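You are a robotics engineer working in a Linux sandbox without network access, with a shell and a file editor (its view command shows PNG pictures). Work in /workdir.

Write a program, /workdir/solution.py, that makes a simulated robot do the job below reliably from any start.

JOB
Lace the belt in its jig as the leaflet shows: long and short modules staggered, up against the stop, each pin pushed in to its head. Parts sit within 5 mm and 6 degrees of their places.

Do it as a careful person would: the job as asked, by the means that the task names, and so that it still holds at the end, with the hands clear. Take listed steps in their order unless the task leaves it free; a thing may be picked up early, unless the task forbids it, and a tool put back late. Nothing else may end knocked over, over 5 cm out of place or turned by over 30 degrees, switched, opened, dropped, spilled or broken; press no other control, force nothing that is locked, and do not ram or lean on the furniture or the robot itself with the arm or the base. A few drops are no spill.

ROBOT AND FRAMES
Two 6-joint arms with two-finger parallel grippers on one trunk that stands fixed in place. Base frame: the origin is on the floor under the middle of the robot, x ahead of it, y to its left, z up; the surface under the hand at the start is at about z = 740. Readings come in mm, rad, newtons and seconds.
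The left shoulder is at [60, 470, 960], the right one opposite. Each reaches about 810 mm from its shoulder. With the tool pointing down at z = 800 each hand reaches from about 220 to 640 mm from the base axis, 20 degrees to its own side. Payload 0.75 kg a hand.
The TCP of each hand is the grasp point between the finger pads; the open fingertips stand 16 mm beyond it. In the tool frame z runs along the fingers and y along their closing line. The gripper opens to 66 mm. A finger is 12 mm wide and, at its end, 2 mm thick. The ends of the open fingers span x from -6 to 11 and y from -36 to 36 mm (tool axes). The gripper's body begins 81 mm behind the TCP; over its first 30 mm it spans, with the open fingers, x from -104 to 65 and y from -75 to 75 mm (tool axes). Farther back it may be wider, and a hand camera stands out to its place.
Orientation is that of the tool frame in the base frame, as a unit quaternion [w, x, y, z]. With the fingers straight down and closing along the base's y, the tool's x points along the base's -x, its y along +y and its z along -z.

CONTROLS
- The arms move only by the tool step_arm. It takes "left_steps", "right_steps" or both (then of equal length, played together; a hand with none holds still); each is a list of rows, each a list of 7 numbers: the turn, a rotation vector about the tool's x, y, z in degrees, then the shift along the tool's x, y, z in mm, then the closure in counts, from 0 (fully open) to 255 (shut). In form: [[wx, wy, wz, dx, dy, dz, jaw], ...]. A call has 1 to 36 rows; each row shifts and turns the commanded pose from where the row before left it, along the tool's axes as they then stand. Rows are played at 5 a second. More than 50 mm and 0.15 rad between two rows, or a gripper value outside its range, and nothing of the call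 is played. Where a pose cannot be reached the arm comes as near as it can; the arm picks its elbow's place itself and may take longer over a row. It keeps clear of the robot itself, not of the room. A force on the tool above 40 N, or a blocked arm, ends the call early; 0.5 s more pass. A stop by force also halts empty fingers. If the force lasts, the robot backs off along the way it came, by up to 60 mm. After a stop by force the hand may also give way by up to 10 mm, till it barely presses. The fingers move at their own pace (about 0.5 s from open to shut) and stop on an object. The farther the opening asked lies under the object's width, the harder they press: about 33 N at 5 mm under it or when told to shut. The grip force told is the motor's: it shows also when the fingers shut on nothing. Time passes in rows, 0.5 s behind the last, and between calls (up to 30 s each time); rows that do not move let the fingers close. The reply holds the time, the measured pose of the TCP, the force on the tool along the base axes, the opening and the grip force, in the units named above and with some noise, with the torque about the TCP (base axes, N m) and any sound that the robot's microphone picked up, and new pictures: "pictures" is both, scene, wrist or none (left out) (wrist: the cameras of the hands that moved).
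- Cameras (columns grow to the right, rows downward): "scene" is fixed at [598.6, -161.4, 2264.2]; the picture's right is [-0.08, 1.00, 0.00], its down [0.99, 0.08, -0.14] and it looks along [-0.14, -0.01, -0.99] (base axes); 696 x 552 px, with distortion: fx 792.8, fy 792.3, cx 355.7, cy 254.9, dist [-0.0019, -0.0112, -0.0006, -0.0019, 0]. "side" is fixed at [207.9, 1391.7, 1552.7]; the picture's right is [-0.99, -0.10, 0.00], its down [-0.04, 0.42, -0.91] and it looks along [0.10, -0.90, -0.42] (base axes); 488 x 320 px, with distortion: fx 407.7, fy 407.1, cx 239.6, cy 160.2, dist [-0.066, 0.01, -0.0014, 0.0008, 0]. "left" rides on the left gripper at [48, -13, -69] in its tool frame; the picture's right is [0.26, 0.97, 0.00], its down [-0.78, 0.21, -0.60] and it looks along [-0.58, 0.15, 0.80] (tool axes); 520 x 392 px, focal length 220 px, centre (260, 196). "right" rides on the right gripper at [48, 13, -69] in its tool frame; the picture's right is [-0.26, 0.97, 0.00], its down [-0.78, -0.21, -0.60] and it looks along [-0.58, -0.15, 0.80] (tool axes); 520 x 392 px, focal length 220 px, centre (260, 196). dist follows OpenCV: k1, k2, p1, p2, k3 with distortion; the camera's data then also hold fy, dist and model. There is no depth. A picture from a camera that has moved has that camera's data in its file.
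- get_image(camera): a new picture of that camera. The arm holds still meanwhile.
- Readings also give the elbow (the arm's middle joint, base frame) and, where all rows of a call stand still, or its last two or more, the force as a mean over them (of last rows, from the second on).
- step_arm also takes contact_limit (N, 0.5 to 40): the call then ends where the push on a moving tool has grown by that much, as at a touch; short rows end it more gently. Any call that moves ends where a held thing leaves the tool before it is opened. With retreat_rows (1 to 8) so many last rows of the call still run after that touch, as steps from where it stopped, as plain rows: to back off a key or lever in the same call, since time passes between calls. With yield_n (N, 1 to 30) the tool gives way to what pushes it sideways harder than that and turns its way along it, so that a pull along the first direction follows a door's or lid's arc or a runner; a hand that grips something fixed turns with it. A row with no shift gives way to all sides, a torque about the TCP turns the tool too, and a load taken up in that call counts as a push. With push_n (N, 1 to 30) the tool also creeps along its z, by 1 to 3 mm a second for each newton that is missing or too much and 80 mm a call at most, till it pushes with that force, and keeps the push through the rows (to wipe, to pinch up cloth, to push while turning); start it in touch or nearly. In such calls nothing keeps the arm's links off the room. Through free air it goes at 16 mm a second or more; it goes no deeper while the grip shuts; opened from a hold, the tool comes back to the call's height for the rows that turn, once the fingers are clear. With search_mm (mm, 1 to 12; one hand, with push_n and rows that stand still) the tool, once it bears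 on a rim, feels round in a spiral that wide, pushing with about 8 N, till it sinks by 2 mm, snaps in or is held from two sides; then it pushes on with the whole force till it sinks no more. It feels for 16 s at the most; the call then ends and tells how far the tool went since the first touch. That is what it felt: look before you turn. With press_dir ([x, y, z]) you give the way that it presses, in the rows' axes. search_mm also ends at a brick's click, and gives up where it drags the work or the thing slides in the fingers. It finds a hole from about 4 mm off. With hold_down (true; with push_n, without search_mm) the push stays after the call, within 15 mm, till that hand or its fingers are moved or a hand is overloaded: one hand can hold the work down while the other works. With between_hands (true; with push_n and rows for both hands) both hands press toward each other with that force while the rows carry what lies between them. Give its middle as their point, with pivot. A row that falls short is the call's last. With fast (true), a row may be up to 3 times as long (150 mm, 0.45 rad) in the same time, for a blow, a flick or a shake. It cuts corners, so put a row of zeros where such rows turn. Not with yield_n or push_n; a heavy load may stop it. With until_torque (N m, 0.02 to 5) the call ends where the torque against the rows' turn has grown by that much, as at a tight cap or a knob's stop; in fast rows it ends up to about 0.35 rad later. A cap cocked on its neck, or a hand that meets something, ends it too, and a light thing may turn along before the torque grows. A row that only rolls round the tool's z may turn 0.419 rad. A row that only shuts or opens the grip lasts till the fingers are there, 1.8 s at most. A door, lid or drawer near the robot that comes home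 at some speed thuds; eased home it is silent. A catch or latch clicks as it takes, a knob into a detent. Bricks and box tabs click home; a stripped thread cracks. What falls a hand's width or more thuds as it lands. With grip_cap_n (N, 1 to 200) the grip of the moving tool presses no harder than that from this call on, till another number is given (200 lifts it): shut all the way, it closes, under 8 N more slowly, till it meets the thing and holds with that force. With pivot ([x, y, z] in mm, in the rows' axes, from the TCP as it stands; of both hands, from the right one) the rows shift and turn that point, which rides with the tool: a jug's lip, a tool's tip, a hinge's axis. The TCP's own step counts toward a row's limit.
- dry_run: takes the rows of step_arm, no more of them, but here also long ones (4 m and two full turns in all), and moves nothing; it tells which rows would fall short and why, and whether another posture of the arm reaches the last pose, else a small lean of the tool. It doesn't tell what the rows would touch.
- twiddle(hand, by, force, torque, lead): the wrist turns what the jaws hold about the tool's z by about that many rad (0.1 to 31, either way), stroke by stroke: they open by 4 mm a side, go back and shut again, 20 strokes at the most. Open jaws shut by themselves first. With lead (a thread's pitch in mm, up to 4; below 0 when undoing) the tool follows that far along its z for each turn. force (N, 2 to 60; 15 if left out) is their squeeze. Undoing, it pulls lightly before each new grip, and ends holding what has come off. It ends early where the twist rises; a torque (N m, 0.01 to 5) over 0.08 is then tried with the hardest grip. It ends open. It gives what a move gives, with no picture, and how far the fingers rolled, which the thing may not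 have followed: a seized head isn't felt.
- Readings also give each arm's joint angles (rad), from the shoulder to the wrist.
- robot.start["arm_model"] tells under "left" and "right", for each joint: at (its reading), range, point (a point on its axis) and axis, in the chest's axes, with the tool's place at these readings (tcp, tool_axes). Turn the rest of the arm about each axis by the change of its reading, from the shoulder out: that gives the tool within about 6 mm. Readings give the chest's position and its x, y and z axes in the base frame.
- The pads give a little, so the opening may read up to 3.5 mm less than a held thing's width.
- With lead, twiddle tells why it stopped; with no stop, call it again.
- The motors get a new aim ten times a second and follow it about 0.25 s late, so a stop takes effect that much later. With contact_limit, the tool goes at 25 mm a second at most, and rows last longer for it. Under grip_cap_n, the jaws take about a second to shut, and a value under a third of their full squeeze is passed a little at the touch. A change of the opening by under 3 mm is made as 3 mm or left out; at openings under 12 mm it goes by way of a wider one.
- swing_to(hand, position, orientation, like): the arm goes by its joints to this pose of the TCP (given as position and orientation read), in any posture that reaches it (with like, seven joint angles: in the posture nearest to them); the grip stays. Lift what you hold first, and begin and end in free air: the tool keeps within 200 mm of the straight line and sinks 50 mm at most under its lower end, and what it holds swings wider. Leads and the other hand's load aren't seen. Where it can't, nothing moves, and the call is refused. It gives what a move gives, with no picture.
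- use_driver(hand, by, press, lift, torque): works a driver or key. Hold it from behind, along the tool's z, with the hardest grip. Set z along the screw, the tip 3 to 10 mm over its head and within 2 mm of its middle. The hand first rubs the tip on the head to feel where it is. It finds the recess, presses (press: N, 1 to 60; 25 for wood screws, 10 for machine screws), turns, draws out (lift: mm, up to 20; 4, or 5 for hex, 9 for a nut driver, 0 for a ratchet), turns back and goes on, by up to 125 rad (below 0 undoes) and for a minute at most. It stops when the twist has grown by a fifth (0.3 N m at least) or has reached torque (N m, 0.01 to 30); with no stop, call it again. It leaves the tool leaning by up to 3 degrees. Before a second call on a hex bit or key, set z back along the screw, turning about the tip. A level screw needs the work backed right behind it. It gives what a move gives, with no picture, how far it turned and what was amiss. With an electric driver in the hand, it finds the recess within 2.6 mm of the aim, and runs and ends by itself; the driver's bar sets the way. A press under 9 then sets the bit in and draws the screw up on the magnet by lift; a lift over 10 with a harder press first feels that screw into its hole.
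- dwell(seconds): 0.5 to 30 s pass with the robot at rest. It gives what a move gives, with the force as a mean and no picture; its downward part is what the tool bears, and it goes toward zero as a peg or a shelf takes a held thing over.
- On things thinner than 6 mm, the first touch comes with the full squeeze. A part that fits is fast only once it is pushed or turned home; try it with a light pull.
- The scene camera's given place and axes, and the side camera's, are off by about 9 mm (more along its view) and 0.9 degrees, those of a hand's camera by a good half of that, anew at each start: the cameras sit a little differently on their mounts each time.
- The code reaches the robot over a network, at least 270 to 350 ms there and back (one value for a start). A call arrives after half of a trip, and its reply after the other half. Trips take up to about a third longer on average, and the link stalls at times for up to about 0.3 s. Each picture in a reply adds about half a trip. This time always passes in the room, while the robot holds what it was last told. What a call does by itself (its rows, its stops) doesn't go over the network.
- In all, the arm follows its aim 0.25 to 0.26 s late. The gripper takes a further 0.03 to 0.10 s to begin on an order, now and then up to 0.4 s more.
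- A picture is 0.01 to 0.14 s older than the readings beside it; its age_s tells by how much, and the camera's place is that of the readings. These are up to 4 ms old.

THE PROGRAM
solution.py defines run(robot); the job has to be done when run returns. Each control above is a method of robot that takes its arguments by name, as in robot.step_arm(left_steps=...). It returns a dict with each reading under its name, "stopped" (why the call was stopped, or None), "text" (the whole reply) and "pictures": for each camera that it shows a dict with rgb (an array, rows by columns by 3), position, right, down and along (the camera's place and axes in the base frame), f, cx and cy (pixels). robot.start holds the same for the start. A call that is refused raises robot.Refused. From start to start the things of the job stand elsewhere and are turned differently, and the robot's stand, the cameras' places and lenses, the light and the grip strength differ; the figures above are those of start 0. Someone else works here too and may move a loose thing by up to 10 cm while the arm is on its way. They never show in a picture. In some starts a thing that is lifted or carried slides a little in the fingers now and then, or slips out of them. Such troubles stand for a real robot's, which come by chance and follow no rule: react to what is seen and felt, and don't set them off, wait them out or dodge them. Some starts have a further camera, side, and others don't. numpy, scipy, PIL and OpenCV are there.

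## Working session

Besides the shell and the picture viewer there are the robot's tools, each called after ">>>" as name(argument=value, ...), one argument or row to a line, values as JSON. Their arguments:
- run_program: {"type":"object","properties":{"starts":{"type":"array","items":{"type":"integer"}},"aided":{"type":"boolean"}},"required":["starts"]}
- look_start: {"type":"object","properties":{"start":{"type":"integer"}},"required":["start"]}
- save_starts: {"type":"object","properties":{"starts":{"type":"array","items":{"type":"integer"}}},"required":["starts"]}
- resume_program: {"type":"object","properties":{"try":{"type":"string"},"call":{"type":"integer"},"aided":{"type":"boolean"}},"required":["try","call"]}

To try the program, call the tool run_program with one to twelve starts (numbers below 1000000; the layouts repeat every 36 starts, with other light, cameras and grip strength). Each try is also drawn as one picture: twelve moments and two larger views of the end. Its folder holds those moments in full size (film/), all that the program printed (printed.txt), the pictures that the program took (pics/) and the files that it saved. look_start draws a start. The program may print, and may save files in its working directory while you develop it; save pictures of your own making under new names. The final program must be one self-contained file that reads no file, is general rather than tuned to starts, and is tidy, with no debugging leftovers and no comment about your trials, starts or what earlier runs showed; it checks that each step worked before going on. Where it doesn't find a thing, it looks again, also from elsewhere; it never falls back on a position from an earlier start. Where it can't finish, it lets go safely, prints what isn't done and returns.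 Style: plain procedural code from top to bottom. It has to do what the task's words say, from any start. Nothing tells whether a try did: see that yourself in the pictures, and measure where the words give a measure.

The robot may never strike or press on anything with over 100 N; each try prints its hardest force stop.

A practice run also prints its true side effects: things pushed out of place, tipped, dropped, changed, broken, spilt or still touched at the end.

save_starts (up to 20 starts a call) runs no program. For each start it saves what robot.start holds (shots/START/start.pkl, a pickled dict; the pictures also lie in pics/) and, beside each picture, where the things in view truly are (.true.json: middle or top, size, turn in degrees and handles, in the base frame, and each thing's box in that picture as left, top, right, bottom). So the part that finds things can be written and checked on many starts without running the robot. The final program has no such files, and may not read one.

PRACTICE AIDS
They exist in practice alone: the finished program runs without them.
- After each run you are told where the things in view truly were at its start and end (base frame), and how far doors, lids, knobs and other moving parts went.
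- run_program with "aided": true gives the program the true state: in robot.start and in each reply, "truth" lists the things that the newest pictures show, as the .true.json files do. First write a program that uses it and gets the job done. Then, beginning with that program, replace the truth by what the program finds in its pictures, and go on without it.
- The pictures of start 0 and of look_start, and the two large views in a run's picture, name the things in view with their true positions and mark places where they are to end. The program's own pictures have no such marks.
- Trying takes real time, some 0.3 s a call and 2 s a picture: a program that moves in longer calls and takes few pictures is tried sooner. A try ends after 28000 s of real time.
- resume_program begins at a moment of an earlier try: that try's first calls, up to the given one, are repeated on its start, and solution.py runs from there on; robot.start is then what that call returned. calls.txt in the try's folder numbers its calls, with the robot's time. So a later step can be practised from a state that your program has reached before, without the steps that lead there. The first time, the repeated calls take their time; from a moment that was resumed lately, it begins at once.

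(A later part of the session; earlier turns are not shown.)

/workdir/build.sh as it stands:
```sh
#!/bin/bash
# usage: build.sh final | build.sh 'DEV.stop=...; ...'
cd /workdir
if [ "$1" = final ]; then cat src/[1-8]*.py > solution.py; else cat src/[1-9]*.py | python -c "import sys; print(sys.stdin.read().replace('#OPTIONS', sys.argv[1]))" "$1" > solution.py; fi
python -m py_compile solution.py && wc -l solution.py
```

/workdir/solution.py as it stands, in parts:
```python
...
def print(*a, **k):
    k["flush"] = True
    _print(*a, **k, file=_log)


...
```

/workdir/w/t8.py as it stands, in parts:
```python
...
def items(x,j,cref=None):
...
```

```bash
cd /workdir && cat src/60_move.py src/70_handle.py
```

```text
# ---------------------------------------------------------------- moving

def joints_for(w, hand, tool, margin=0.03):
    """The readings at which the tool truly has this pose, or None if the arm cannot take it."""
    arm = w.arm[hand]
    joints = inverse(arm, tool)
    if joints is None:
        return None
    joints = joints - joint_errors(w, hand)
    inside = (joints > arm.limits[:, 0] + margin).all() and (joints < arm.limits[:, 1] - margin).all()
    return joints if inside and joints[2] > 0.38 + margin and joints[4] > 0.15 + margin else None


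def touches(tool, points, margin, boxes=GRIPPER):
    """Whether any of the points comes within margin of the gripper's body."""
    local = apply(inv(tool), points)
    return any(((local > low - margin) & (local < high + margin)).all(1).any() for low, high in boxes)


def near_leaflet(w, tool, margin):
    return "jig" in w.kind and touches(inv(where(w, "jig")) @ tool, w.leaflet, margin, [*GRIPPER, FINGERS])


def within_reach(w, hand, tool, margin):
    """Whether the arm can take this pose with some room to its joints' limits and to the robot's body."""
    joints = joints_for(w, hand, tool, margin)
    if joints is None:
        return False
    return (np.abs(apply(forward(w.arm[hand], joints)[0], HULL)) - ROBOT_BODY).max(1).min() > 100 * margin + 2


def fingers_touch(tool, opening, points):
    x, y, z = apply(inv(tool), points).T
    up, out = TIP_Z - z, np.abs(y) - opening / 2
    return ((up > -1) & (up < 70) & (out > -1) & (out < 3 + 0.42 * up)
            & (x > TIP_BACK - 1.5 - 0.36 * up) & (x < TIP_FRONT + 1.5 + 0.2 * up)).any()


def slack(arm, joints):
    """How far the command has to lead these joints at rest, and the dead band to either side of that."""
    reach = np.array([1.0, norm(forward(arm, joints)[0][:2, 3] - arm.shoulder[:2]) / 1000])
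    return reach @ SAG + arm.drift, reach @ DEAD_BAND


def play_rows(w, hand, commands):
    """Send joint commands as rows of step_arm, splitting those that would step too far."""
    arm, poses = w.arm[hand], [w.arm[hand].command]
    for joints in commands:
        origin = poses[-1]
        step = to_twist(inv(origin) @ forward(arm, joints)[0])
        parts = 1 + int(max(norm(step[:3]) / 46, norm(step[3:]) / 0.14))
        poses += [origin @ from_twist(step * part / parts) for part in range(1, parts + 1)]
    for first in range(0, len(poses) - 1, 36):
        batch = poses[first:first + 37]
        steps = [to_twist(inv(before) @ after) for before, after in zip(batch, batch[1:])]
        rows = [[*np.degrees(step[3:]).tolist(), *step[:3].tolist(), arm.jaw] for step in steps]
        reply = w.robot.step_arm(**{hand + "_steps": rows}, pictures="none")
        take_readings(w, reply)
        arm.command = batch[-1]
        if reply["stopped"]:
            arm.command = forward(arm, arm.joints)[0]
            arm.drift, arm.drift_variance = np.zeros(6), SCATTER ** 2 + 0.003 ** 2
            raise Trouble(f"the {hand} arm was stopped ({reply['stopped']})")
        if "out of reach" in reply["text"]:
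            take_command(w, hand)
            raise Trouble(f"the {hand} arm fell short of a pose")


def drive(w, hand, goals, speed=30.0, touching=False):
    """Go through joint readings, each joint led by its dead band, and leave the joints unstrained."""
    arm = w.arm[hand]
    start, commands = arm.joints, []
    for origin, goal in zip([start, *goals], goals):
        way = goal - origin
        length = max(norm(way[:3]) * 560, norm(way[3:5]) * 340, abs(way[3]) * 280 + abs(way[5]) * 280)
        shares = np.linspace(0, 1, int(length / speed) + 2)[1:]
        if goal is goals[-1] and length / len(shares) > 8:
            shares = np.r_[shares[:-1], 1 - np.array([0.4, 0.12]) / len(shares), 1]
        sense, (lead, band) = np.sign(way) * (np.abs(way) > 0.0004), slack(arm, goal)
        commands += [origin + share * way + lead + sense * band for share in shares]
    play_rows(w, hand, commands + [commands[-1]] * 2 + [goals[-1] + lead])
    arm.drift_variance = arm.drift_variance + 0.0004 ** 2 + (0.006 * norm(goals[-1] - start)) ** 2
    if not touching:
        gain = np.abs(sense) * arm.drift_variance / (arm.drift_variance + SCATTER ** 2)
        arm.drift = np.clip(arm.drift + gain * np.clip(goals[-1] - arm.joints, -0.012, 0.012), -0.03, 0.03)
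        arm.drift_variance = arm.drift_variance * (1 - gain)


def move(w, hand, tools, speed=30.0, touching=False):
    goals = [joints_for(w, hand, tool, 0.0) for tool in tools]
    if not goals or any(goal is None for goal in goals):
        raise Trouble(f"the {hand} arm cannot reach a pose on its way")
    drive(w, hand, goals, speed, touching)


def push_along(w, tools, way, most_lag):
    """Take the right hand through these poses one by one; False once it lags along the way by more than most_lag."""
    for tool in tools:
        move(w, "right", [tool], 4.0, touching=True)
        if (tool - where(w, "right"))[:3, 3] @ way > most_lag:
            return False
    return True


def rise(w, hand, by, speed=15.0):
    """Move a hand straight up or down, or by the shoulder alone where that cannot be done."""
    goal = joints_for(w, hand, shift(z=by) @ where(w, hand), -0.02)
    drive(w, hand, [w.arm[hand].joints - np.eye(6)[1] * by / 600 if goal is None else goal], speed, touching=True)


def nudge(w, hand, point, target, tolerance):
    """One small move of a point that rides on the tool; the sticky joints take part only where it pays."""
    arm = w.arm[hand]
    tool, twists = forward(arm, arm.joints + joint_errors(w, hand))
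    jac = adjoint(inv(tool @ point)) @ twists / tolerance[:, None]
    error = to_twist(inv(tool @ point) @ target) / tolerance
    options = []
    for big in product((False, True), repeat=3):
        use, step = np.r_[big, True, True, True], np.zeros(6)
        step[use] = np.linalg.solve(jac[:, use].T @ jac[:, use] + 100 * np.eye(use.sum()), jac[:, use].T @ error)
        options.append((norm(jac @ step - error) ** 2 + norm(jac * SCATTER * use) ** 2, step))
    drive(w, hand, [arm.joints + min(options, key=lambda option: option[0])[1]], 6.0)


def settle(w, hand, point, target, tolerance, tries=6):
    """Nudge until the point is within tolerance of the target; returns the worst share of the tolerance."""
    for remaining in range(tries, -1, -1):
        worst = np.abs(to_twist(inv(where(w, hand) @ point) @ target) / tolerance).max()
        if worst <= 1 or not remaining:
            return worst
        nudge(w, hand, point, target, tolerance)


def raised(tool, height):
    return shift(z=max(height - tool[2, 3], 0.0)) @ tool


def lowest(w, hand, joints):
    """Height of the lowest of the fingertips and the corners of what they hold."""
    arm, points = w.arm[hand], [(0, 0, TIP_Z)]
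    if arm.held:
        x, y = half_size(w.kind[arm.held])
        points += list(apply(w.value[arm.held], list(product((-x, x), (-y, y), (0,)))))
    return apply(forward(arm, joints + joint_errors(w, hand))[0], points)[:, 2].min()


def crossing(w, hand, start, end):
    """Joint readings on the way between two postures, lifted at the shoulder where the hand would dip."""
    floor, way = min(lowest(w, hand, start), lowest(w, hand, end)), []
    for joints in np.linspace(start, end, 2 + int(np.abs(end - start).max() / 0.4))[1:]:
        radius = norm(forward(w.arm[hand], joints)[0][:2, 3] - w.arm[hand].shoulder[:2])
        way.append(joints - np.eye(6)[1] * max(floor - lowest(w, hand, joints), 0) / radius)
    return way


def travel(w, hand, tool, height):
    """Rise to a height, cross over by the joints, drawn in where the leaflet is in the way, and sink to the pose."""
    arm, goal = w.arm[hand], joints_for(w, hand, tool, 0.0)
    if goal is None:
        raise Trouble(f"the {hand} arm cannot reach a pose on its way")
    up, over = (joints_for(w, hand, raised(end, height), 0.0) for end in (where(w, hand), tool))
    up, over = arm.joints if up is None else up, goal if over is None else over
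    for share in (0, 0.15, 0.3, 0.5, 0.75, 1):
        drawn_in = [joints + share * np.r_[0, FOLDED - joints[1:5], 0] for joints in (up, over)]
        path = np.linspace(*drawn_in, 16) + joint_errors(w, hand)
        if not any(near_leaflet(w, forward(arm, joints)[0], 22.0) for joints in path):
            break
    stops = [arm.joints, up, *drawn_in, over, goal]
    goals = [joints for a, b in zip(stops, stops[1:]) if norm(b - a) > 0.004 for joints in crossing(w, hand, a, b)]
    drive(w, hand, goals or [goal])


def set_opening(w, hand, opening):
    arm = w.arm[hand]
    arm.jaw = float(np.round(255 * (1 - opening / FULL_OPENING)))
    take_readings(w, w.robot.step_arm(**{hand + "_steps": [[0, 0, 0, 0, 0, 0, arm.jaw]] * 2}, pictures="none"))


def take_command(w, hand):
    """Make the commanded pose a known one again, where the arm stands."""
    arm = w.arm[hand]
    arm.drift, arm.drift_variance = np.zeros(6), SCATTER ** 2
    arm.command = forward(arm, arm.joints + slack(arm, arm.joints)[0])[0]
    orientation = np.roll(Rotation.from_matrix(arm.command[:3, :3]).as_quat(), 1)
    take_readings(w, w.robot.swing_to(hand=hand, position=arm.command[:3, 3].tolist(), orientation=orientation.tolist(),
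                                      like=np.insert(arm.joints, 2, 0.0).tolist()))


def park(w, hand, outward):
    """Put an arm aside, turned outward from straight ahead by so many degrees."""
    arm = w.arm[hand]
    azimuth = outward * np.sign(arm.shoulder[1])
    tool = lying(*arm.shoulder[:2], TABLE + 190, azimuth) @ shift(x=290) @ turn("y", 180)
    if norm(where(w, hand)[:2, 3] - tool[:2, 3]) > 40:
        travel(w, hand, tool, max(where(w, hand)[2, 3], TABLE + 130))


# ---------------------------------------------------------------- picking up and setting down

def pinch(tilt, tip):
    """The tool facing along y and leaning back by tilt, with the middle of its fingers' ends at tip."""
    facing = pose(rotation=[[0, 1, 0], [1, 0, 0], [0, 0, -1]])
    return shift(*tip) @ turn("x", tilt) @ facing @ shift(-(TIP_BACK + TIP_FRONT) / 2, 0, -TIP_Z)


def heel(tilt):
    """How far the rear corners of the leaning fingers' ends lie under their middles."""
    return (TIP_FRONT - TIP_BACK) / 2 * np.sin(np.radians(tilt))


def skewed(grip, degrees):
    tip = shift(*apply(grip, (0, 0, TIP_Z)))
    return tip @ turn("z", degrees) @ inv(tip) @ grip


def knuckle_grip(kind, cell, tilt):
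    """The tool, in a module's frame, with its fingers in the gaps beside one rear knuckle."""
    return pinch(tilt, (knuckle_x(kind, cell), -HINGE - 0.5 - 0.15 * max(10 - tilt, 0), 3.0 + heel(tilt)))


def across_grip(x, y, tilt):
    """The tool, in a module's frame, facing along the hinges with its fingers to either side of the module."""
    return shift(x, y) @ turn("z", -90) @ pinch(tilt, (0, 3.0 * (tilt > 15), 2.0 + heel(tilt)))


def pin_grip(tilt, depth=5.5):
    return shift(x=PIN_REACH - PIN_HALF) @ turn("z", 90) @ pinch(tilt, (0, 0, -depth))


def opening_for(kind, grip):
    return FULL_OPENING if kind in CELLS and abs(grip[1, 1]) > 0.7 else PINCH_OPENING


def can_work_at(w, hand, tool, margin, points=np.zeros((0, 3)), opening=PINCH_OPENING):
    """Whether the hand can sink to this pose from above, clear of robot, table, leaflet and the points."""
    return (within_reach(w, hand, tool, margin) and within_reach(w, hand, shift(z=70) @ tool, margin)
            and apply(tool, [corner for box in GRIPPER for corner in product(*box.T)])[:, 2].min() > TABLE + 5
            and not near_leaflet(w, tool, 4.0) and not touches(tool, points, 4.0)
            and not any(fingers_touch(shift(z=z) @ tool, opening, points) for z in (0, 5, 10)))


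def holding(w, hand):
    arm = w.arm[hand]
    return arm.held is not None and arm.opening > (6.5 if w.kind[arm.held] in CELLS else 2.0)


def check_load(w, hand):
    """Make sure by feel and by sight that the load is still there, and learn how it sits in the fingers."""
    if not holding(w, hand) or w.arm[hand].held not in look(w, hand).seen:
        raise Trouble(f"the {hand} hand has lost its load")


def locate(w, hand, name):
    """Measure a loose thing with a hand camera, or forget it if that does not show it; returns the view."""
    view = look(w, hand, name)
    if name not in view.seen:
        del w.kind[name]
        raise Trouble(f"{name} is not where it was")
    return view


def draw_out(w, hand):
    """If the hand holds a pin whose point sticks in the belt, draw it back along itself."""
    name = w.arm[hand].held
    if w.kind[name] == "pin":
        x, y, z = apply(inv(where(w, "jig")) @ where(w, name), (-PIN_HALF, 0, 0))
        if 0 < x < BELT_WIDTH + 3 and -PITCH * len(w.laid) / 2 < y < 0 < z < THICK:
            move(w, hand, [where(w, name) @ shift(x=BELT_WIDTH + 10 - x) @ inv(w.value[name])], 6.0, touching=True)


def approach(w, hand, name, half, grip, heights):
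    """Come down over a loose thing, looking at it from each height; returns its frame, turned by half."""
    planned = where(w, name) @ turn("z", half)
    loosen(w, name, amounts(1.5, 1.5, 0, 0, 0, 1.0))
    for height in heights:
        if height == heights[0]:
            travel(w, hand, shift(z=height) @ planned @ grip, TABLE + 90)
            take_command(w, hand)
        else:
            move(w, hand, [planned @ shift(z=height) @ grip], 15.0)
        locate(w, hand, name)
        change, planned = inv(planned), where(w, name) @ turn("z", half)
        if np.abs(to_twist(change @ planned) / amounts(12, 12, 9, 8, 8, 8)).max() > 1:
            raise Trouble(f"{name} lies otherwise than expected")
    return planned


def take(w, hand, name, half, grip, heights=(70, 35, 17)):
    """Pinch a loose thing, whose frame is first turned by half (0 or 180 degrees), and lift it."""
    kind, tip, tolerance = w.kind[name], shift(z=TIP_Z), amounts(1.6, 1.3, 1.6, 1.5, 2, 1.5)
    w.missed[name] += 1
    set_opening(w, hand, opening_for(kind, grip))
    planned = approach(w, hand, name, half, grip, heights)
    settle(w, hand, tip, planned @ shift(z=heights[-1]) @ grip @ tip, tolerance, 4)
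    move(w, hand, [planned @ grip], 8.0)
    if settle(w, hand, tip, planned @ grip @ tip, tolerance, 3) > 2:
        locate(w, hand, name)
        planned = where(w, name) @ turn("z", half)
        if settle(w, hand, tip, planned @ grip @ tip, amounts(3, 2.5, 5, 3, 4, 3), 2) > 1:
            raise Trouble(f"the fingers do not get down beside {name}")
    set_opening(w, hand, 0.0)
    skew = wrap(heading(grip @ turn("z", 90)), 90)
    between_pads = from_twist(to_twist(inv(where(w, hand)) @ planned @ grip) * (1, 0, 1, 0, 1, 0))
    in_hand = between_pads @ inv(skewed(grip, -skew))
    put(w, name, in_hand, np.zeros(6), hand)
    doubt = amounts(0.8, 0.7, 0.8, 1.5, 1.0, 1.5)
    if kind == "pin":
        wobble = 0.05 if apply(grip, (0, 0, TIP_Z))[2] < -5 else 0.4
        doubt = amounts(0.7, wobble, 0.7, wobble, 0.6, wobble)
    loosen(w, name, doubt * (1 + abs(skew) / 7), inv(in_hand) @ tip)
    w.arm[hand].held = name
    if holding(w, hand):
        draw_out(w, hand)
        move(w, hand, [shift(z=z) @ where(w, hand) for z in (12, CARRY_HEIGHT)], 12.0)
    check_load(w, hand)
    w.missed[name] = 0


def release(w, hand, level):
    """Open the fingers on a thing that rests at this level, lift them off it and look at it."""
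    arm = w.arm[hand]
    name, place, arm.held = arm.held, where(w, arm.held), None
    put(w, name, lying(*place[:2, 3], level, heading(place)), amounts(1.0, 1.0, 0.1, 0.1, 0.1, 1.5))
    if w.kind[name] == "pin":
        loosen(w, name, amounts(1, 4, 1, 0, 1, 3))
    set_opening(w, hand, min(arm.opening + 9, FULL_OPENING))
    move(w, hand, [shift(z=z) @ where(w, hand) for z in (16, 40)], 10.0)
    locate(w, hand, name)


def set_down(w, hand):
    """Lower what a hand still holds onto whatever lies under it."""
    arm = w.arm[hand]
    if holding(w, hand):
        draw_out(w, hand)
        kind = w.kind[arm.held]
        level = ground(upper_sides(w), where(w, arm.held), half_size(kind)) + 2 + HEAD_RADIUS * (kind == "pin")
        rise(w, hand, min(level - lowest(w, hand, arm.joints), 0.0), 10.0)


def let_go(w, hand):
    """Open a hand and lift it clear; a module that it held is then looked for under it."""
    arm = w.arm[hand]
    if arm.held:
        name, place, arm.held = arm.held, where(w, arm.held), None
        level = TABLE + JIG_HEIGHT * over_plate(w, place)
        put(w, name, lying(*place[:2, 3], level, heading(place)), amounts(2, 2, 0.1, 0.1, 0.1, 2))
        if w.kind[name] == "pin":
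            del w.kind[name]
    if arm.jaw == 255:
        set_opening(w, hand, min(arm.opening + 9, FULL_OPENING))
    if where(w, hand)[2, 3] < TABLE + 80:
        rise(w, hand, TABLE + 90 - where(w, hand)[2, 3])


def like_ways(kind):
    """The turns, in degrees, after which a thing looks the same."""
    return (0, 180) if kind in CELLS else (0,)


def free_spots(w, name, next_grip):
    """Clear places on the table where the right hand can take a thing with next_grip, nearest first."""
    kind, start, others, spots = w.kind[name], where(w, name), upper_sides(w, name), []
    room, level = np.add(half_size(kind), (12, 18)), TABLE + (PIN_RADIUS + 1) * (kind == "pin")
    for x, y, angle in product(range(240, 561, 20), range(-200, 221, 20), range(-180, 0, 30)):
        alike = [lying(x, y, level, angle + half) for half in like_ways(kind)]
        if (not over_plate(w, alike[0], 90) and ground(others, alike[0], room) == TABLE
                and any(can_work_at(w, "right", spot @ next_grip, 0.2) for spot in alike)):
            spots += alike
    return sorted(spots, key=lambda spot: norm((spot - start)[:3, 3]) + abs(heading(inv(start) @ spot)) / 2)


def grips_on(kind):
    """All ways to pinch a thing, each with a measure of how awkward it is."""
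    if kind == "pin":
        return [(abs(tilt - 10) / 20, shift(x) @ turn("z", half) @ pin_grip(tilt, 3.0 - heel(tilt)))
                for tilt, (x, half) in product((0, 10, 20), ((0, 0), (50, 0), (0, 180), (-50, 180)))]
    end, aside, grips = -half_size(kind)[0], (BODY - HINGE - RADIUS) / 2, []
    spans = [(0, 0, 0), (0, 0, 13), (-CELL, 0, 0), (-CELL, 0, -13), *product((end + 3, end), (aside,), (0, -12, 12))]
    for tilt in (0, 10, 20, 28, 35, 41):
        grips += [(abs(tilt - 10) / 20 + abs(knuckle_x(kind, cell)) / 20 + abs(skew) / 10,
                   skewed(knuckle_grip(kind, cell, tilt), skew))
                  for cell, skew in product(range(0, CELLS[kind], 2), (0, -10, 10, -20, 20))]
        grips += [(abs(tilt - 10) / 20 + 0.7 - x / 20 + abs(skew) / 10, skewed(across_grip(x, y, tilt), skew))
                  for x, y, skew in spans]
    return grips


def bring_near(w, name, next_grip):
    """Move a loose thing to where the right hand can take it; False if no hand can get at it."""
    kind, place, ways = w.kind[name], where(w, name), []
    points, chance = upper_sides(w, name if kind == "pin" else None), np.random.default_rng(w.missed[name])
    for hand, half, (cost, grip) in product(HANDS, like_ways(kind), grips_on(kind)):
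        tool = place @ turn("z", half) @ grip
        joints = joints_for(w, hand, tool, 0.02)
        if joints is not None:
            strain = max(0.8 - joints[2], 0.5 - joints[4], abs(joints[5]) - 2.7, 0) + 4 * max(joints[1] - 1.1, 0)
            variety = 0.5 * w.missed[name] * chance.random()
            ways.append((cost + 6 * strain + 3 * near_leaflet(w, tool, 15.0) + variety, hand, half, grip))
    spots = free_spots(w, name, next_grip)
    for _, hand, half, grip in sorted(ways, key=lambda way: way[0]):
        if can_work_at(w, hand, place @ turn("z", half) @ grip, 0.02, points, opening_for(kind, grip)):
            spot = next((spot for spot in spots if can_work_at(w, hand, spot @ turn("z", half) @ grip, 0.1)), None)
            if spot is not None:
                break
    else:
        return False
    park(w, "left" if hand == "right" else "right", 0)
    take(w, hand, name, half, grip)
    spot = spot @ turn("z", half)
    travel(w, hand, shift(z=22) @ spot @ inv(w.value[name]), where(w, hand)[2, 3])
    check_load(w, hand)
    move(w, hand, [shift(z=0.5) @ spot @ inv(w.value[name])], 8.0, touching=True)
    release(w, hand, spot[2, 3])
    return True
```

```bash
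cd /workdir && cat src/80_job.py
```

```text
# ---------------------------------------------------------------- getting the parts

def views_of_bench(w):
    """The scene camera's view with the arms aside in two ways, then the hands' views as they pass over the bench."""
    for left, right in ((40, 90), (80, 60)):
        park(w, "left", left)
        park(w, "right", right)
        yield snapshot(w, "scene")
    for hand, lanes in (("right", (-250, -70, 90, -450, -700)), ("left", (90, 270))):
        set_opening(w, hand, PINCH_OPENING)
        for y, x in product(lanes, (330, 490)):
            azimuth = np.degrees(np.arctan2(y - w.arm[hand].shoulder[1], x))
            tool = lying(x, y, TABLE + 170, azimuth + 90) @ pinch(0, (0, 0, 0))
            if can_work_at(w, hand, tool, 0.02):
                travel(w, hand, tool, TABLE + 170)
                yield snapshot(w, hand)
        park(w, hand, 40)


def search(w, kinds):
    """Look over the bench until the jig and all loose things of these kinds are found."""
    for name in [name for kind in kinds for name in loose(w, kind)]:
        del w.kind[name], w.missed[name]
    for view in views_of_bench(w):
        if view.camera == "scene camera":
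            scene = view
        if "jig" in w.kind:
            measure(w, view, "jig", 80.0)
        elif not find_jig(w, view):
            continue
        find_leaflet(w, scene)
        for kind in kinds:
            find_loose(w, view, kind)
        if not any(missing(w, kind) for kind in kinds):
            break
    w.unfound.update({kind: missing(w, kind) for kind in kinds})


def supply(w, kind):
    """The loose things of one kind, searched for anew if one has gone astray or none is known."""
    if missing(w, kind) > w.unfound[kind] or not loose(w, kind):
        search(w, [kind])
    return loose(w, kind)


def wake(w, hand):
    """Take over an arm and learn from its fingers where its camera sits; the fit that suits all views counts."""
    take_command(w, hand)
    arm, name, start, views, outcomes = w.arm[hand], hand + " fingers", where(w, hand), [], []
    for degrees, opening in product((50, 0), (FULL_OPENING, 2 * PINCH_OPENING, PINCH_OPENING)):
        if opening == FULL_OPENING:
            move(w, hand, [start @ turn("z", degrees * np.sign(arm.shoulder[1]))])
        set_opening(w, hand, opening)
        views.append(snapshot(w, hand))
    value, cov = w.value, w.cov
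    for first in range(len(views)):
        w.value, w.cov = dict(value), cov.copy()
        fits = [measure(w, view, name, 80.0) and view.quality[name] for view in views[first:] + views[:first]]
        outcomes.append((np.mean(fits), w.value, w.cov))
    quality, w.value, w.cov = max(outcomes, key=lambda outcome: outcome[0])
    if quality < GOOD_FIT:
        w.value, w.cov = value, cov
        raise Trouble(f"the {hand} camera does not show its fingers clearly")


def get_bearings(w):
    """Find everything, then learn how far the right arm's readings are off."""
    search(w, ("long", "short", "pin"))
    if "jig" not in w.kind:
        raise Trouble("the jig was not found")
    stations = [(80, -150, 140, 180), (60, -170, 100, 90), (70, -130, 70, 20), (70, -190, 70, 40), (90, -200, 120, 130)]
    value, cov, agreeing = dict(w.value), w.cov.copy(), 0
    for enough, station in product((3, 2), stations):
        tool = where(w, "jig") @ lying(*station) @ pinch(10, (0, 0, 0))
        if agreeing < enough and can_work_at(w, "right", tool, 0.05):
            travel(w, "right", tool, TABLE + 150)
            view, agreeing = look(w, "right"), agreeing + 1
            if "jig" not in view.seen or view.quality["jig"] < SURE_FIT:
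                w.value, w.cov, agreeing = dict(value), cov.copy(), 0
    if agreeing < 2:
        raise Trouble("the right hand's views of the jig do not agree")


def fetch_module(w, kind, grip):
    """Get a module of this kind into the right hand, first of all one that lies in the jig; returns its name."""
    names = supply(w, kind)
    names = [name for name in names if over_plate(w, where(w, name), 30)] or names
    for _ in range(4):
        names.sort(key=lambda name: (w.missed[name] // 2, norm(where(w, name)[:2, 3] - w.arm["right"].shoulder[:2])))
        points = upper_sides(w)
        for name in names:
            tools = {half: where(w, name) @ turn("z", half) @ grip for half in (0, 180)}
            halves = [half for half in tools if can_work_at(w, "right", tools[half], 0.06, points)]
            if halves and w.missed[name] < 3:
                park(w, "left", 40)
                take(w, "right", name, max(halves, key=lambda half: joints_for(w, "right", tools[half])[4]), grip)
                return name
        if not any(bring_near(w, name, grip) for name in names):
            break
    w.unfound[kind] = -1
    raise Trouble(f"no {kind} module was found within reach")


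def size_up(w, name):
    """Look at a loose pin from both sides, for its height, its slope and the end that has the head."""
    set_opening(w, "right", FULL_OPENING)
    loosen(w, name, amounts(2, 2, 1, 0, 0.5, 1.0))
    widths = np.zeros(2)
    for aside, half in product((-35, 35), (0, 180)):
        place = lying(*where(w, name)[:3, 3], heading(where(w, name)))
        tool = place @ shift(0, aside, 65) @ turn("z", half) @ pin_grip(30)
        if abs(wrap(heading(inv(where(w, "jig")) @ place) + half)) <= 90 and can_work_at(w, "right", tool, 0.02):
            travel(w, "right", tool, TABLE + 90)
            view = locate(w, "right", name)
            widths = np.maximum(widths, [end_width(w, view, name, end) for end in (-1, 1)])
    if widths[0] > max(widths[1], 8.3) or widths[0] < 4 < widths[1] < 7.7:
        put(w, name, where(w, name) @ turn("z", 180), amounts(3, 2, 2, 0, 1, 1))


def fetch_pin(w, hinge):
    """Get a pin into the right hand, first the one that lies most in the way of this hinge; returns its name."""
    names, beside = supply(w, "pin"), inv(mouth(w, hinge) @ shift(x=150))
    names.sort(key=lambda name: (w.missed[name] // 2, norm(apply(beside @ where(w, name), (-60, 0, 0)) * (0.2, 1, 0))))
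    for _ in range(3):
        park(w, "left", 40)
        for name in names:
            size_up(w, name)
            points, at = upper_sides(w, name), where(w, name) @ shift(x=PIN_REACH - PIN_HALF)
            room = at[2, 3] - ground(points, at, (10, 12))
            for tilt in (30, 20, 10) if room > 9 else (20, 10, 30):
                grip = pin_grip(tilt, np.clip(room - heel(tilt), 1.0, 5.5))
                if can_work_at(w, "right", where(w, name) @ grip, 0.05, points[points[:, 2] > at[2, 3] - room + 1]):
                    take(w, "right", name, 0, grip, (35, 17))
                    return name
        if not any(bring_near(w, name, pin_grip(20, 2.0)) for name in names):
            break
    w.unfound["pin"] = -1
    raise Trouble("no pin was found within reach")


# ---------------------------------------------------------------- laying the rows

def slot(row, side):
    """Kind and place in the jig of the left (0) or right (1) module of a row, counted from the stop."""
    kind = ("long", "short")[(row + side) % 2]
    half = CELLS[kind] * CELL / 2
    return kind, shift(BELT_WIDTH - half if side else half, -HINGE - RADIUS - PITCH * row)


def displacement(w, name, row, side):
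    """A module's pose as seen from its place in the belt."""
    return inv(where(w, "jig") @ slot(row, side)[1]) @ where(w, name)


def aim(w, row, side):
    """Where a module fits best between the rail and the modules that lie there already."""
    kind, place = slot(row, side)
    first = int(place[0, 3] / CELL - CELLS[kind] / 2)
    lows = [displacement(w, w.laid[row, 0], row, 0)[0, 3] - 1 if side else -1.2]
    highs, depths = [], [0.0] * (row == 0)
    for before in (0, 1) if row else ():
        other, other_place = slot(row - 1, before)
        for cell in range(0, CELLS[other], 2):
            tip = np.array([knuckle_x(other, cell), -HINGE - RADIUS, 0])
            x, y, _ = apply(displacement(w, w.laid[row - 1, before], row - 1, before), tip) - tip
            number = int((other_place[0, 3] + tip[0]) / CELL) - first
            if 0 <= number < CELLS[kind]:
                lows.append(x - 1)
                depths.append(y)
            if 0 < number <= CELLS[kind]:
                highs.append(x + 1)
    x = (max(lows) + min(highs)) / 2 if row else max(lows) + 1.1
    return where(w, "jig") @ place @ shift(x, np.mean(depths))


def grip_for(w, row, side):
    """A grip with which the right arm works well at this place in the belt."""
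    kind, place = slot(row, side)
    for margin, cell, tilt in product((0.08, 0.02), range(CELLS[kind] // 2, -side, -2), (10, 14, 6, 18, 2, 24, 30)):
        tools = [where(w, "jig") @ place @ shift(*at) @ knuckle_grip(kind, cell, tilt)
                 for at in ((0, 3, 0), (2, -24, 0), (5, -35, 6), (6, -50, 28))]
        if all(within_reach(w, "right", tool, margin) for tool in tools):
            return knuckle_grip(kind, cell, tilt)
    raise Trouble("the right arm cannot work in the jig")


def jostle(w, row):
    """Allow for the modules of a row and of the one before having been pushed a little."""
    for (other_row, _), name in w.laid.items():
        if row - 1 <= other_row <= row:
            loosen(w, name, amounts(0.6, 0.6, 0, 0, 0, 0.6))


def slide_in(w, name, row, side):
    """Slide the held module into its place, drawing back whenever its knuckles meet those of the row before."""
    front, tolerance = shift(y=HINGE + RADIUS, z=RADIUS), amounts(0.45, 1.3, 1.2, 2.0, 1.0, 0.9)
    before = -17.5 if row else -5.0

    def tool_at(x, y, z):
        return aim(w, row, side) @ shift(x, y, z) @ inv(w.value[name])

    def depth():
        return (inv(aim(w, row, side) @ front) @ where(w, name) @ front)[1, 3]

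    x, y, _ = (inv(aim(w, row, side)) @ where(w, name))[:3, 3]
    beside_rail = -slot(row, side)[1][0, 3] - 70
    if y > -30 and x < beside_rail + 40 and within_reach(w, "right", tool_at(beside_rail, -60, 30), 0.03):
        travel(w, "right", tool_at(beside_rail, -60, 30), where(w, "right")[2, 3])
    travel(w, "right", tool_at(6, -48, CARRY_HEIGHT - JIG_HEIGHT), where(w, "right")[2, 3])
    check_load(w, "right")
    move(w, "right", [tool_at(5, -32, 9), tool_at(2.5, before - 5, 3)], 10.0)
    check_load(w, "right")
    for _ in range(8):
        if row:
            settle(w, "right", w.value[name] @ front, aim(w, row, side) @ shift(0, before, 1.5) @ front, tolerance)
            move(w, "right", [tool_at(0, before + 8, 1.5)], 3.0, touching=True)
            if depth() < -12:
                jostle(w, row)
                check_load(w, "right")
        for beyond in (2.0, 3.5, 5.0) if depth() > -12.3 else ():
            move(w, "right", [tool_at(0, beyond, 1.0)], 3.0, touching=True)
            jostle(w, row)
            check_load(w, "right")
            if depth() > -0.5:
                return move(w, "right", [tool_at(0, 0.3, 0.3)], 3.0, touching=True)
            if depth() < -6:
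                break
        move(w, "right", [tool_at(0, before - 1, 1.5)], 6.0, touching=True)
    raise Trouble(f"{name} does not slide into its place")


def seating(w, row, side):
    """The twist by which a laid module lies off the place where it fits."""
    return to_twist(inv(aim(w, row, side)) @ where(w, w.laid[row, side]))


def astray(w, row, side):
    return np.abs(seating(w, row, side) / amounts(2.5, 6, 3, 3, 3, 5)).max() > 1


def gap(w, row, side):
    """How far the worse end of a laid module stands back from where it fits."""
    off = seating(w, row, side)
    return abs(off[5]) * half_size(slot(row, side)[0])[0] - off[1]


def lay_module(w, row, side):
    """See to it that a module lies at this place in the belt and that its row is pushed up."""
    if (row, side) in w.laid and astray(w, row, side):
        del w.laid[row, side]
    if (row, side) not in w.laid:
        name = fetch_module(w, slot(row, side)[0], grip_for(w, row, side))
        slide_in(w, name, row, side)
        jostle(w, row)
        release(w, "right", TABLE + JIG_HEIGHT)
        w.laid[row, side] = name
    for laid_side in range(side + 1):
        if not astray(w, row, laid_side) and gap(w, row, laid_side) > 1.2:
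            tamp(w, row, laid_side)
    if astray(w, row, side):
        raise Trouble(f"{w.laid[row, side]} did not stay in its place")


def tamp(w, row, side):
    """Push a laid module toward the stop with the open fingers in its rear gaps."""
    name, grip = w.laid[row, side], shift(z=1) @ grip_for(w, row, side)
    set_opening(w, "right", PINCH_OPENING)
    travel(w, "right", where(w, name) @ shift(0, -16, 22) @ grip, TABLE + 80)
    look(w, "right")
    behind = where(w, name) @ shift(y=-15) @ grip
    move(w, "right", [behind], 8.0)
    settle(w, "right", np.eye(4), behind, amounts(2, 1.5, 1.5, 2, 2, 2), 3)
    room = max(-seating(w, row, side)[1], 0) + max(-displacement(w, w.laid[0, side], 0, side)[1, 3], 0)
    move(w, "right", [where(w, name) @ shift(y=6.5 + room) @ grip], 4.0, touching=True)
    move(w, "right", [shift(z=z) @ behind for z in (0, 40)], 10.0, touching=True)
    jostle(w, row)
    look(w, "right")


# ---------------------------------------------------------------- the pins

def mouth(w, hinge):
    """The open end of a hinge's bore, with x pointing out of the belt."""
    first, second = (apply(inv(where(w, "jig")) @ where(w, w.laid[row, 1]),
                           (CELLS[slot(row, 1)[0]] * CELL / 2 - 0.5, y, RADIUS))
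                     for row, y in ((hinge + 1, HINGE), (hinge, -HINGE)))
    return where(w, "jig") @ shift(first[0], 0.7 * first[1] + 0.3 * second[1], RADIUS)


def thread(w, name, hinge):
    """Put the point of the held pin through the first knuckles, with its head a little high at first."""
    point, tolerance = shift(x=-PIN_HALF), amounts(1.5, 0.5, 0.6, 30, 1.0, 0.8)

    def pin_at(depth, z=0.0):
        return mouth(w, hinge) @ shift(-depth, 0, z) @ turn("y", -np.interp(depth, (10, 40), (1.4, 0.5))) @ inv(point)

    def tool_at(*at):
        return pin_at(*at) @ inv(w.value[name])

    def miss(*at):
        return to_twist(inv(pin_at(*at) @ point) @ where(w, name) @ point)

    travel(w, "right", tool_at(-14, 22), where(w, "right")[2, 3])
    check_load(w, "right")
    move(w, "right", [tool_at(-16, 3), tool_at(-9)], 8.0)
    check_load(w, "right")
    for z in (0, -1.3, 1.3, -2.6, 2.6):
        for _ in range(3):
            settle(w, "right", w.value[name] @ point, pin_at(-3.5, z) @ point, tolerance)
            check_load(w, "right")
            if np.abs(miss(-3.5, z) / tolerance).max() < 1.3:
                break
        inward = -mouth(w, hinge)[:3, 0]
        if push_along(w, [tool_at(depth, z) for depth in (7, 17)], inward, 4.5):
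            jostle(w, hinge + 1)
            look(w, "right")
            room = (inv(mouth(w, hinge)) @ where(w, "right") @ shift(z=TIP_Z))[0, 3] - 10
            if (miss(17)[0] < 4.5 and gap(w, hinge + 1, 1) < 2.5
                    and push_along(w, [tool_at(17 + room * share) for share in (0.5, 1)], inward, 8.0)):
                w.threaded.add(hinge)
                del w.kind[name]
                w.parent[name] = w.arm["right"].held = None
                return set_opening(w, "right", 14.0)
        move(w, "right", [tool_at(depth) for depth in (0, -7)], 5.0, touching=True)
        jostle(w, hinge + 1)
        loosen(w, name, amounts(1.0, 0.1, 0.5, 0, 1.0, 0.2), shift(x=PIN_REACH - PIN_HALF))
        check_load(w, "right")
        if gap(w, hinge + 1, 1) > 2.5:
            break
    raise Trouble(f"{name} does not enter its hinge")


def beside_hinge(w, hinge, out, z, tilt):
    """The tool facing the belt's open side, its fingertips out from the mouth of a hinge and z over the bore."""
    return mouth(w, hinge) @ shift(out, 0, z) @ turn("z", 90) @ pinch(tilt, (0, 0, 0))


def standing_out(w, hinge):
    """Look down on a hinge's mouth and measure how far a pin stands out of it, head included; 0 without a pin."""
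    travel(w, "right", beside_hinge(w, hinge, 2, 22, 30), TABLE + JIG_HEIGHT + RADIUS + 36)
    set_opening(w, "right", 2 * PINCH_OPENING)
    jostle(w, hinge + 1)
    view = look(w, "right")
    x, y = np.mgrid[0:130:0.2, -20:20:0.5]
    grid = np.stack([x, y, np.full_like(x, HEAD_RADIUS)], -1)
    pixels = project(view.picture, apply(inv(where(w, view.camera)) @ mouth(w, hinge), grid)).astype(np.float32)
    red, _, blue = cv2.remap(balanced(view.picture["rgb"]), pixels, None, cv2.INTER_LINEAR).transpose(2, 0, 1)
    pin = (blue - red > 0.25 * (blue + red) + 4) & (np.abs(y) < 3.6 + 0.12 * x)
    along = np.r_[0.0, x[pin.sum(1) >= 5, 0]]
    return along[np.argmax(np.r_[np.diff(along) > 3, True])]


def feed(w, hinge, out, most_lag):
    """Pinch a pin that stands out and carry it in, a little lifted, until the fingers are at the belt."""
    start, tip = min(out - 2, 68), shift(z=TIP_Z)
    set_opening(w, "right", PINCH_OPENING)
    move(w, "right", [beside_hinge(w, hinge, start, z, 10) for z in (12, -4)], 10.0)
    settle(w, "right", tip, beside_hinge(w, hinge, start, -4, 10) @ tip, amounts(2, 0.8, 1, 2, 3, 2), 3)
    set_opening(w, "right", 0.0)
    if w.arm["right"].opening < 2:
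        w.threaded.discard(hinge)
        raise Trouble("the pin is not in its hinge")
    tools = [beside_hinge(w, hinge, x, -2.3, 10) for x in np.linspace(start, 9, int(start / 13) + 2)]
    push_along(w, tools, -mouth(w, hinge)[:3, 0], most_lag)
    drive(w, "right", [w.arm["right"].joints], touching=True)
    set_opening(w, "right", w.arm["right"].opening + 9)


def push_home(w, hinge, out, most_lag, beyond, z):
    """Push on the head with the shut fingers, their tips z over the bore, until it meets the belt."""
    front = 5.1
    start = beside_hinge(w, hinge, out + front + 6, z, 10)
    set_opening(w, "right", 0.0)
    move(w, "right", [shift(z=22) @ start, start], 12.0)
    settle(w, "right", shift(z=TIP_Z), start @ shift(z=TIP_Z), amounts(2.5, 0.8, 1.2, 2, 3, 2), 3)
    steps = np.linspace(out + 3, HEAD_THICK - beyond, int(out / 13) + 2)[1:]
    push_along(w, [beside_hinge(w, hinge, x + front, z, 10) for x in steps], -mouth(w, hinge)[:3, 0], most_lag)
    back = shift(*7 * mouth(w, hinge)[:3, 0]) @ where(w, "right")
    move(w, "right", [back, shift(z=25) @ back], 10.0, touching=True)


def lace_pin(w, hinge):
    """See to it that a hinge has a pin and that the pin is in to its head."""
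    w.laced.discard(hinge)
    out = standing_out(w, hinge) if hinge in w.threaded and (hinge + 1, 1) in w.laid else 0.0
    if out < 2:
        for side in (0, 1) if max(w.laid)[0] == hinge + 1 else ():
            lay_module(w, hinge + 1, side)
        thread(w, fetch_pin(w, hinge), hinge)
        out = standing_out(w, hinge)
    for setbacks in range(5):
        home = HEAD_THICK + 0.5 + 0.3 * setbacks
        while out > home:
            if out > (17 if setbacks % 2 else 75):
                feed(w, hinge, out, 9.0 + 3 * setbacks)
            else:
                push_home(w, hinge, out, 9.0 + 3 * setbacks, 1.5 + setbacks, (-3, -1, -6, 0, -8)[setbacks])
            before, out = out, standing_out(w, hinge)
            if out > before - 5:
                break
        if 2 < out <= home:
            return w.laced.add(hinge)
        if out > 10:
            for side in (0, 1):
                tamp(w, max(w.laid)[0], side)
            out = standing_out(w, hinge)
    raise Trouble(f"pin {hinge + 1} is not in to its head")


# ---------------------------------------------------------------- the job

def close_up(w):
    """See to it that the first row is up against the stop."""
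    for _ in range(3):
        for side in (0, 1):
            jostle(w, 0)
            travel(w, "right", shift(z=45) @ where(w, w.laid[0, side]) @ grip_for(w, 0, side), TABLE + 100)
            if w.laid[0, side] not in look(w, "right").seen:
                raise Trouble("the first row is not seen at the stop")
            if displacement(w, w.laid[0, side], 0, side)[1, 3] < -1.0:
                tamp(w, ROWS - 1, side)
                break
        else:
            return
    raise Trouble("the belt does not stay up against the stop")


def persist(w, step, *arguments):
    """Repeat a step until it goes through; after each mishap the hands let go and rise."""
    for remaining in range(ATTEMPTS, 0, -1):
        try:
            return step(w, *arguments)
        except (Trouble, w.robot.Refused) as trouble:
            print(f"Mishap: {trouble}.")
            clear_hands(w)
            if remaining == 1:
                raise


def clear_hands(w):
    for hand, step in product(HANDS, (set_down, let_go)):
        try:
            step(w, hand)
        except (Trouble, w.robot.Refused) as trouble:
            print(f"Mishap: {trouble}.")


def run(robot):
    w = new_world(robot)
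    steps = [(f"setting up the {hand} arm", wake, hand) for hand in HANDS] + [("finding the parts", get_bearings)]
    for row in range(ROWS):
        steps += [(f"row {row + 1} {HANDS[side]} module", lay_module, row, side) for side in (0, 1)]
        steps += [(f"pin {row}", lace_pin, row - 1)] * (row > 0)
    steps += [(f"check of pin {hinge + 1}", lace_pin, hinge) for hinge in range(ROWS - 1)]
    steps += [("check at the stop", close_up)]
    try:
        while steps:
            persist(w, *steps[0][1:])
            del steps[0]
        for hand in HANDS:
            persist(w, park, hand, 0)
    except (Trouble, robot.Refused):
        clear_hands(w)
    undone = ", ".join(step[0] for step in steps)
    print(f"Not done: {undone}." if steps else "The belt is laced and up against the stop.")
```

```bash
cd /workdir && ./build.sh final && awk 'length>120' solution.py | wc -l; grep -n -i -E "debug|DEV|truth|pickle|open\(|trial|start [0-9]" solution.py; tail -c 200 solution.py | cat -A | tail -3
python - <<'E'
import ast,re
src=open('/workdir/solution.py').read()
t=ast.parse(src)
names=[]
for n in t.body:
    if isinstance(n,(ast.FunctionDef,ast.ClassDef)): names.append(n.name)
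    elif isinstance(n,ast.Assign):
        for x in ast.walk(n.targets[0]):
            if isinstance(x,ast.Name): names.append(x.id)
    elif isinstance(n,(ast.Import,ast.ImportFrom)):
        names+= [a.asname or a.name for a in n.names]
for n in names:
    if len(re.findall(r'\b'+n+r'\b',src))<2: print('unused',n)
from collections import Counter
print([n for n,c in Counter(names).items() if c>1])
# unused locals / args
for f in ast.walk(t):
    if isinstance(f,ast.FunctionDef):
        st={x.id for x in ast.walk(f) if isinstance(x,ast.Name) and isinstance(x.ctx,ast.Store)}|{a.arg for a in f.args.args}
        ld={x.id for x in ast.walk(f) if isinstance(x,ast.Name) and isinstance(x.ctx,ast.Load)}
        u=st-ld-{'_'}
        if u: print(f.name,u)
E
python -m pyflakes solution.py 2>&1 | head; cp solution.py w/final_v2.py
```

```text
1770 solution.py
0
        clear_hands(w)$
    undone = ", ".join(step[0] for step in steps)$
    print(f"Not done: {undone}." if steps else "The belt is laced and up against the stop.")$
unused run
[]
python3.13: No module named pyflakes
```

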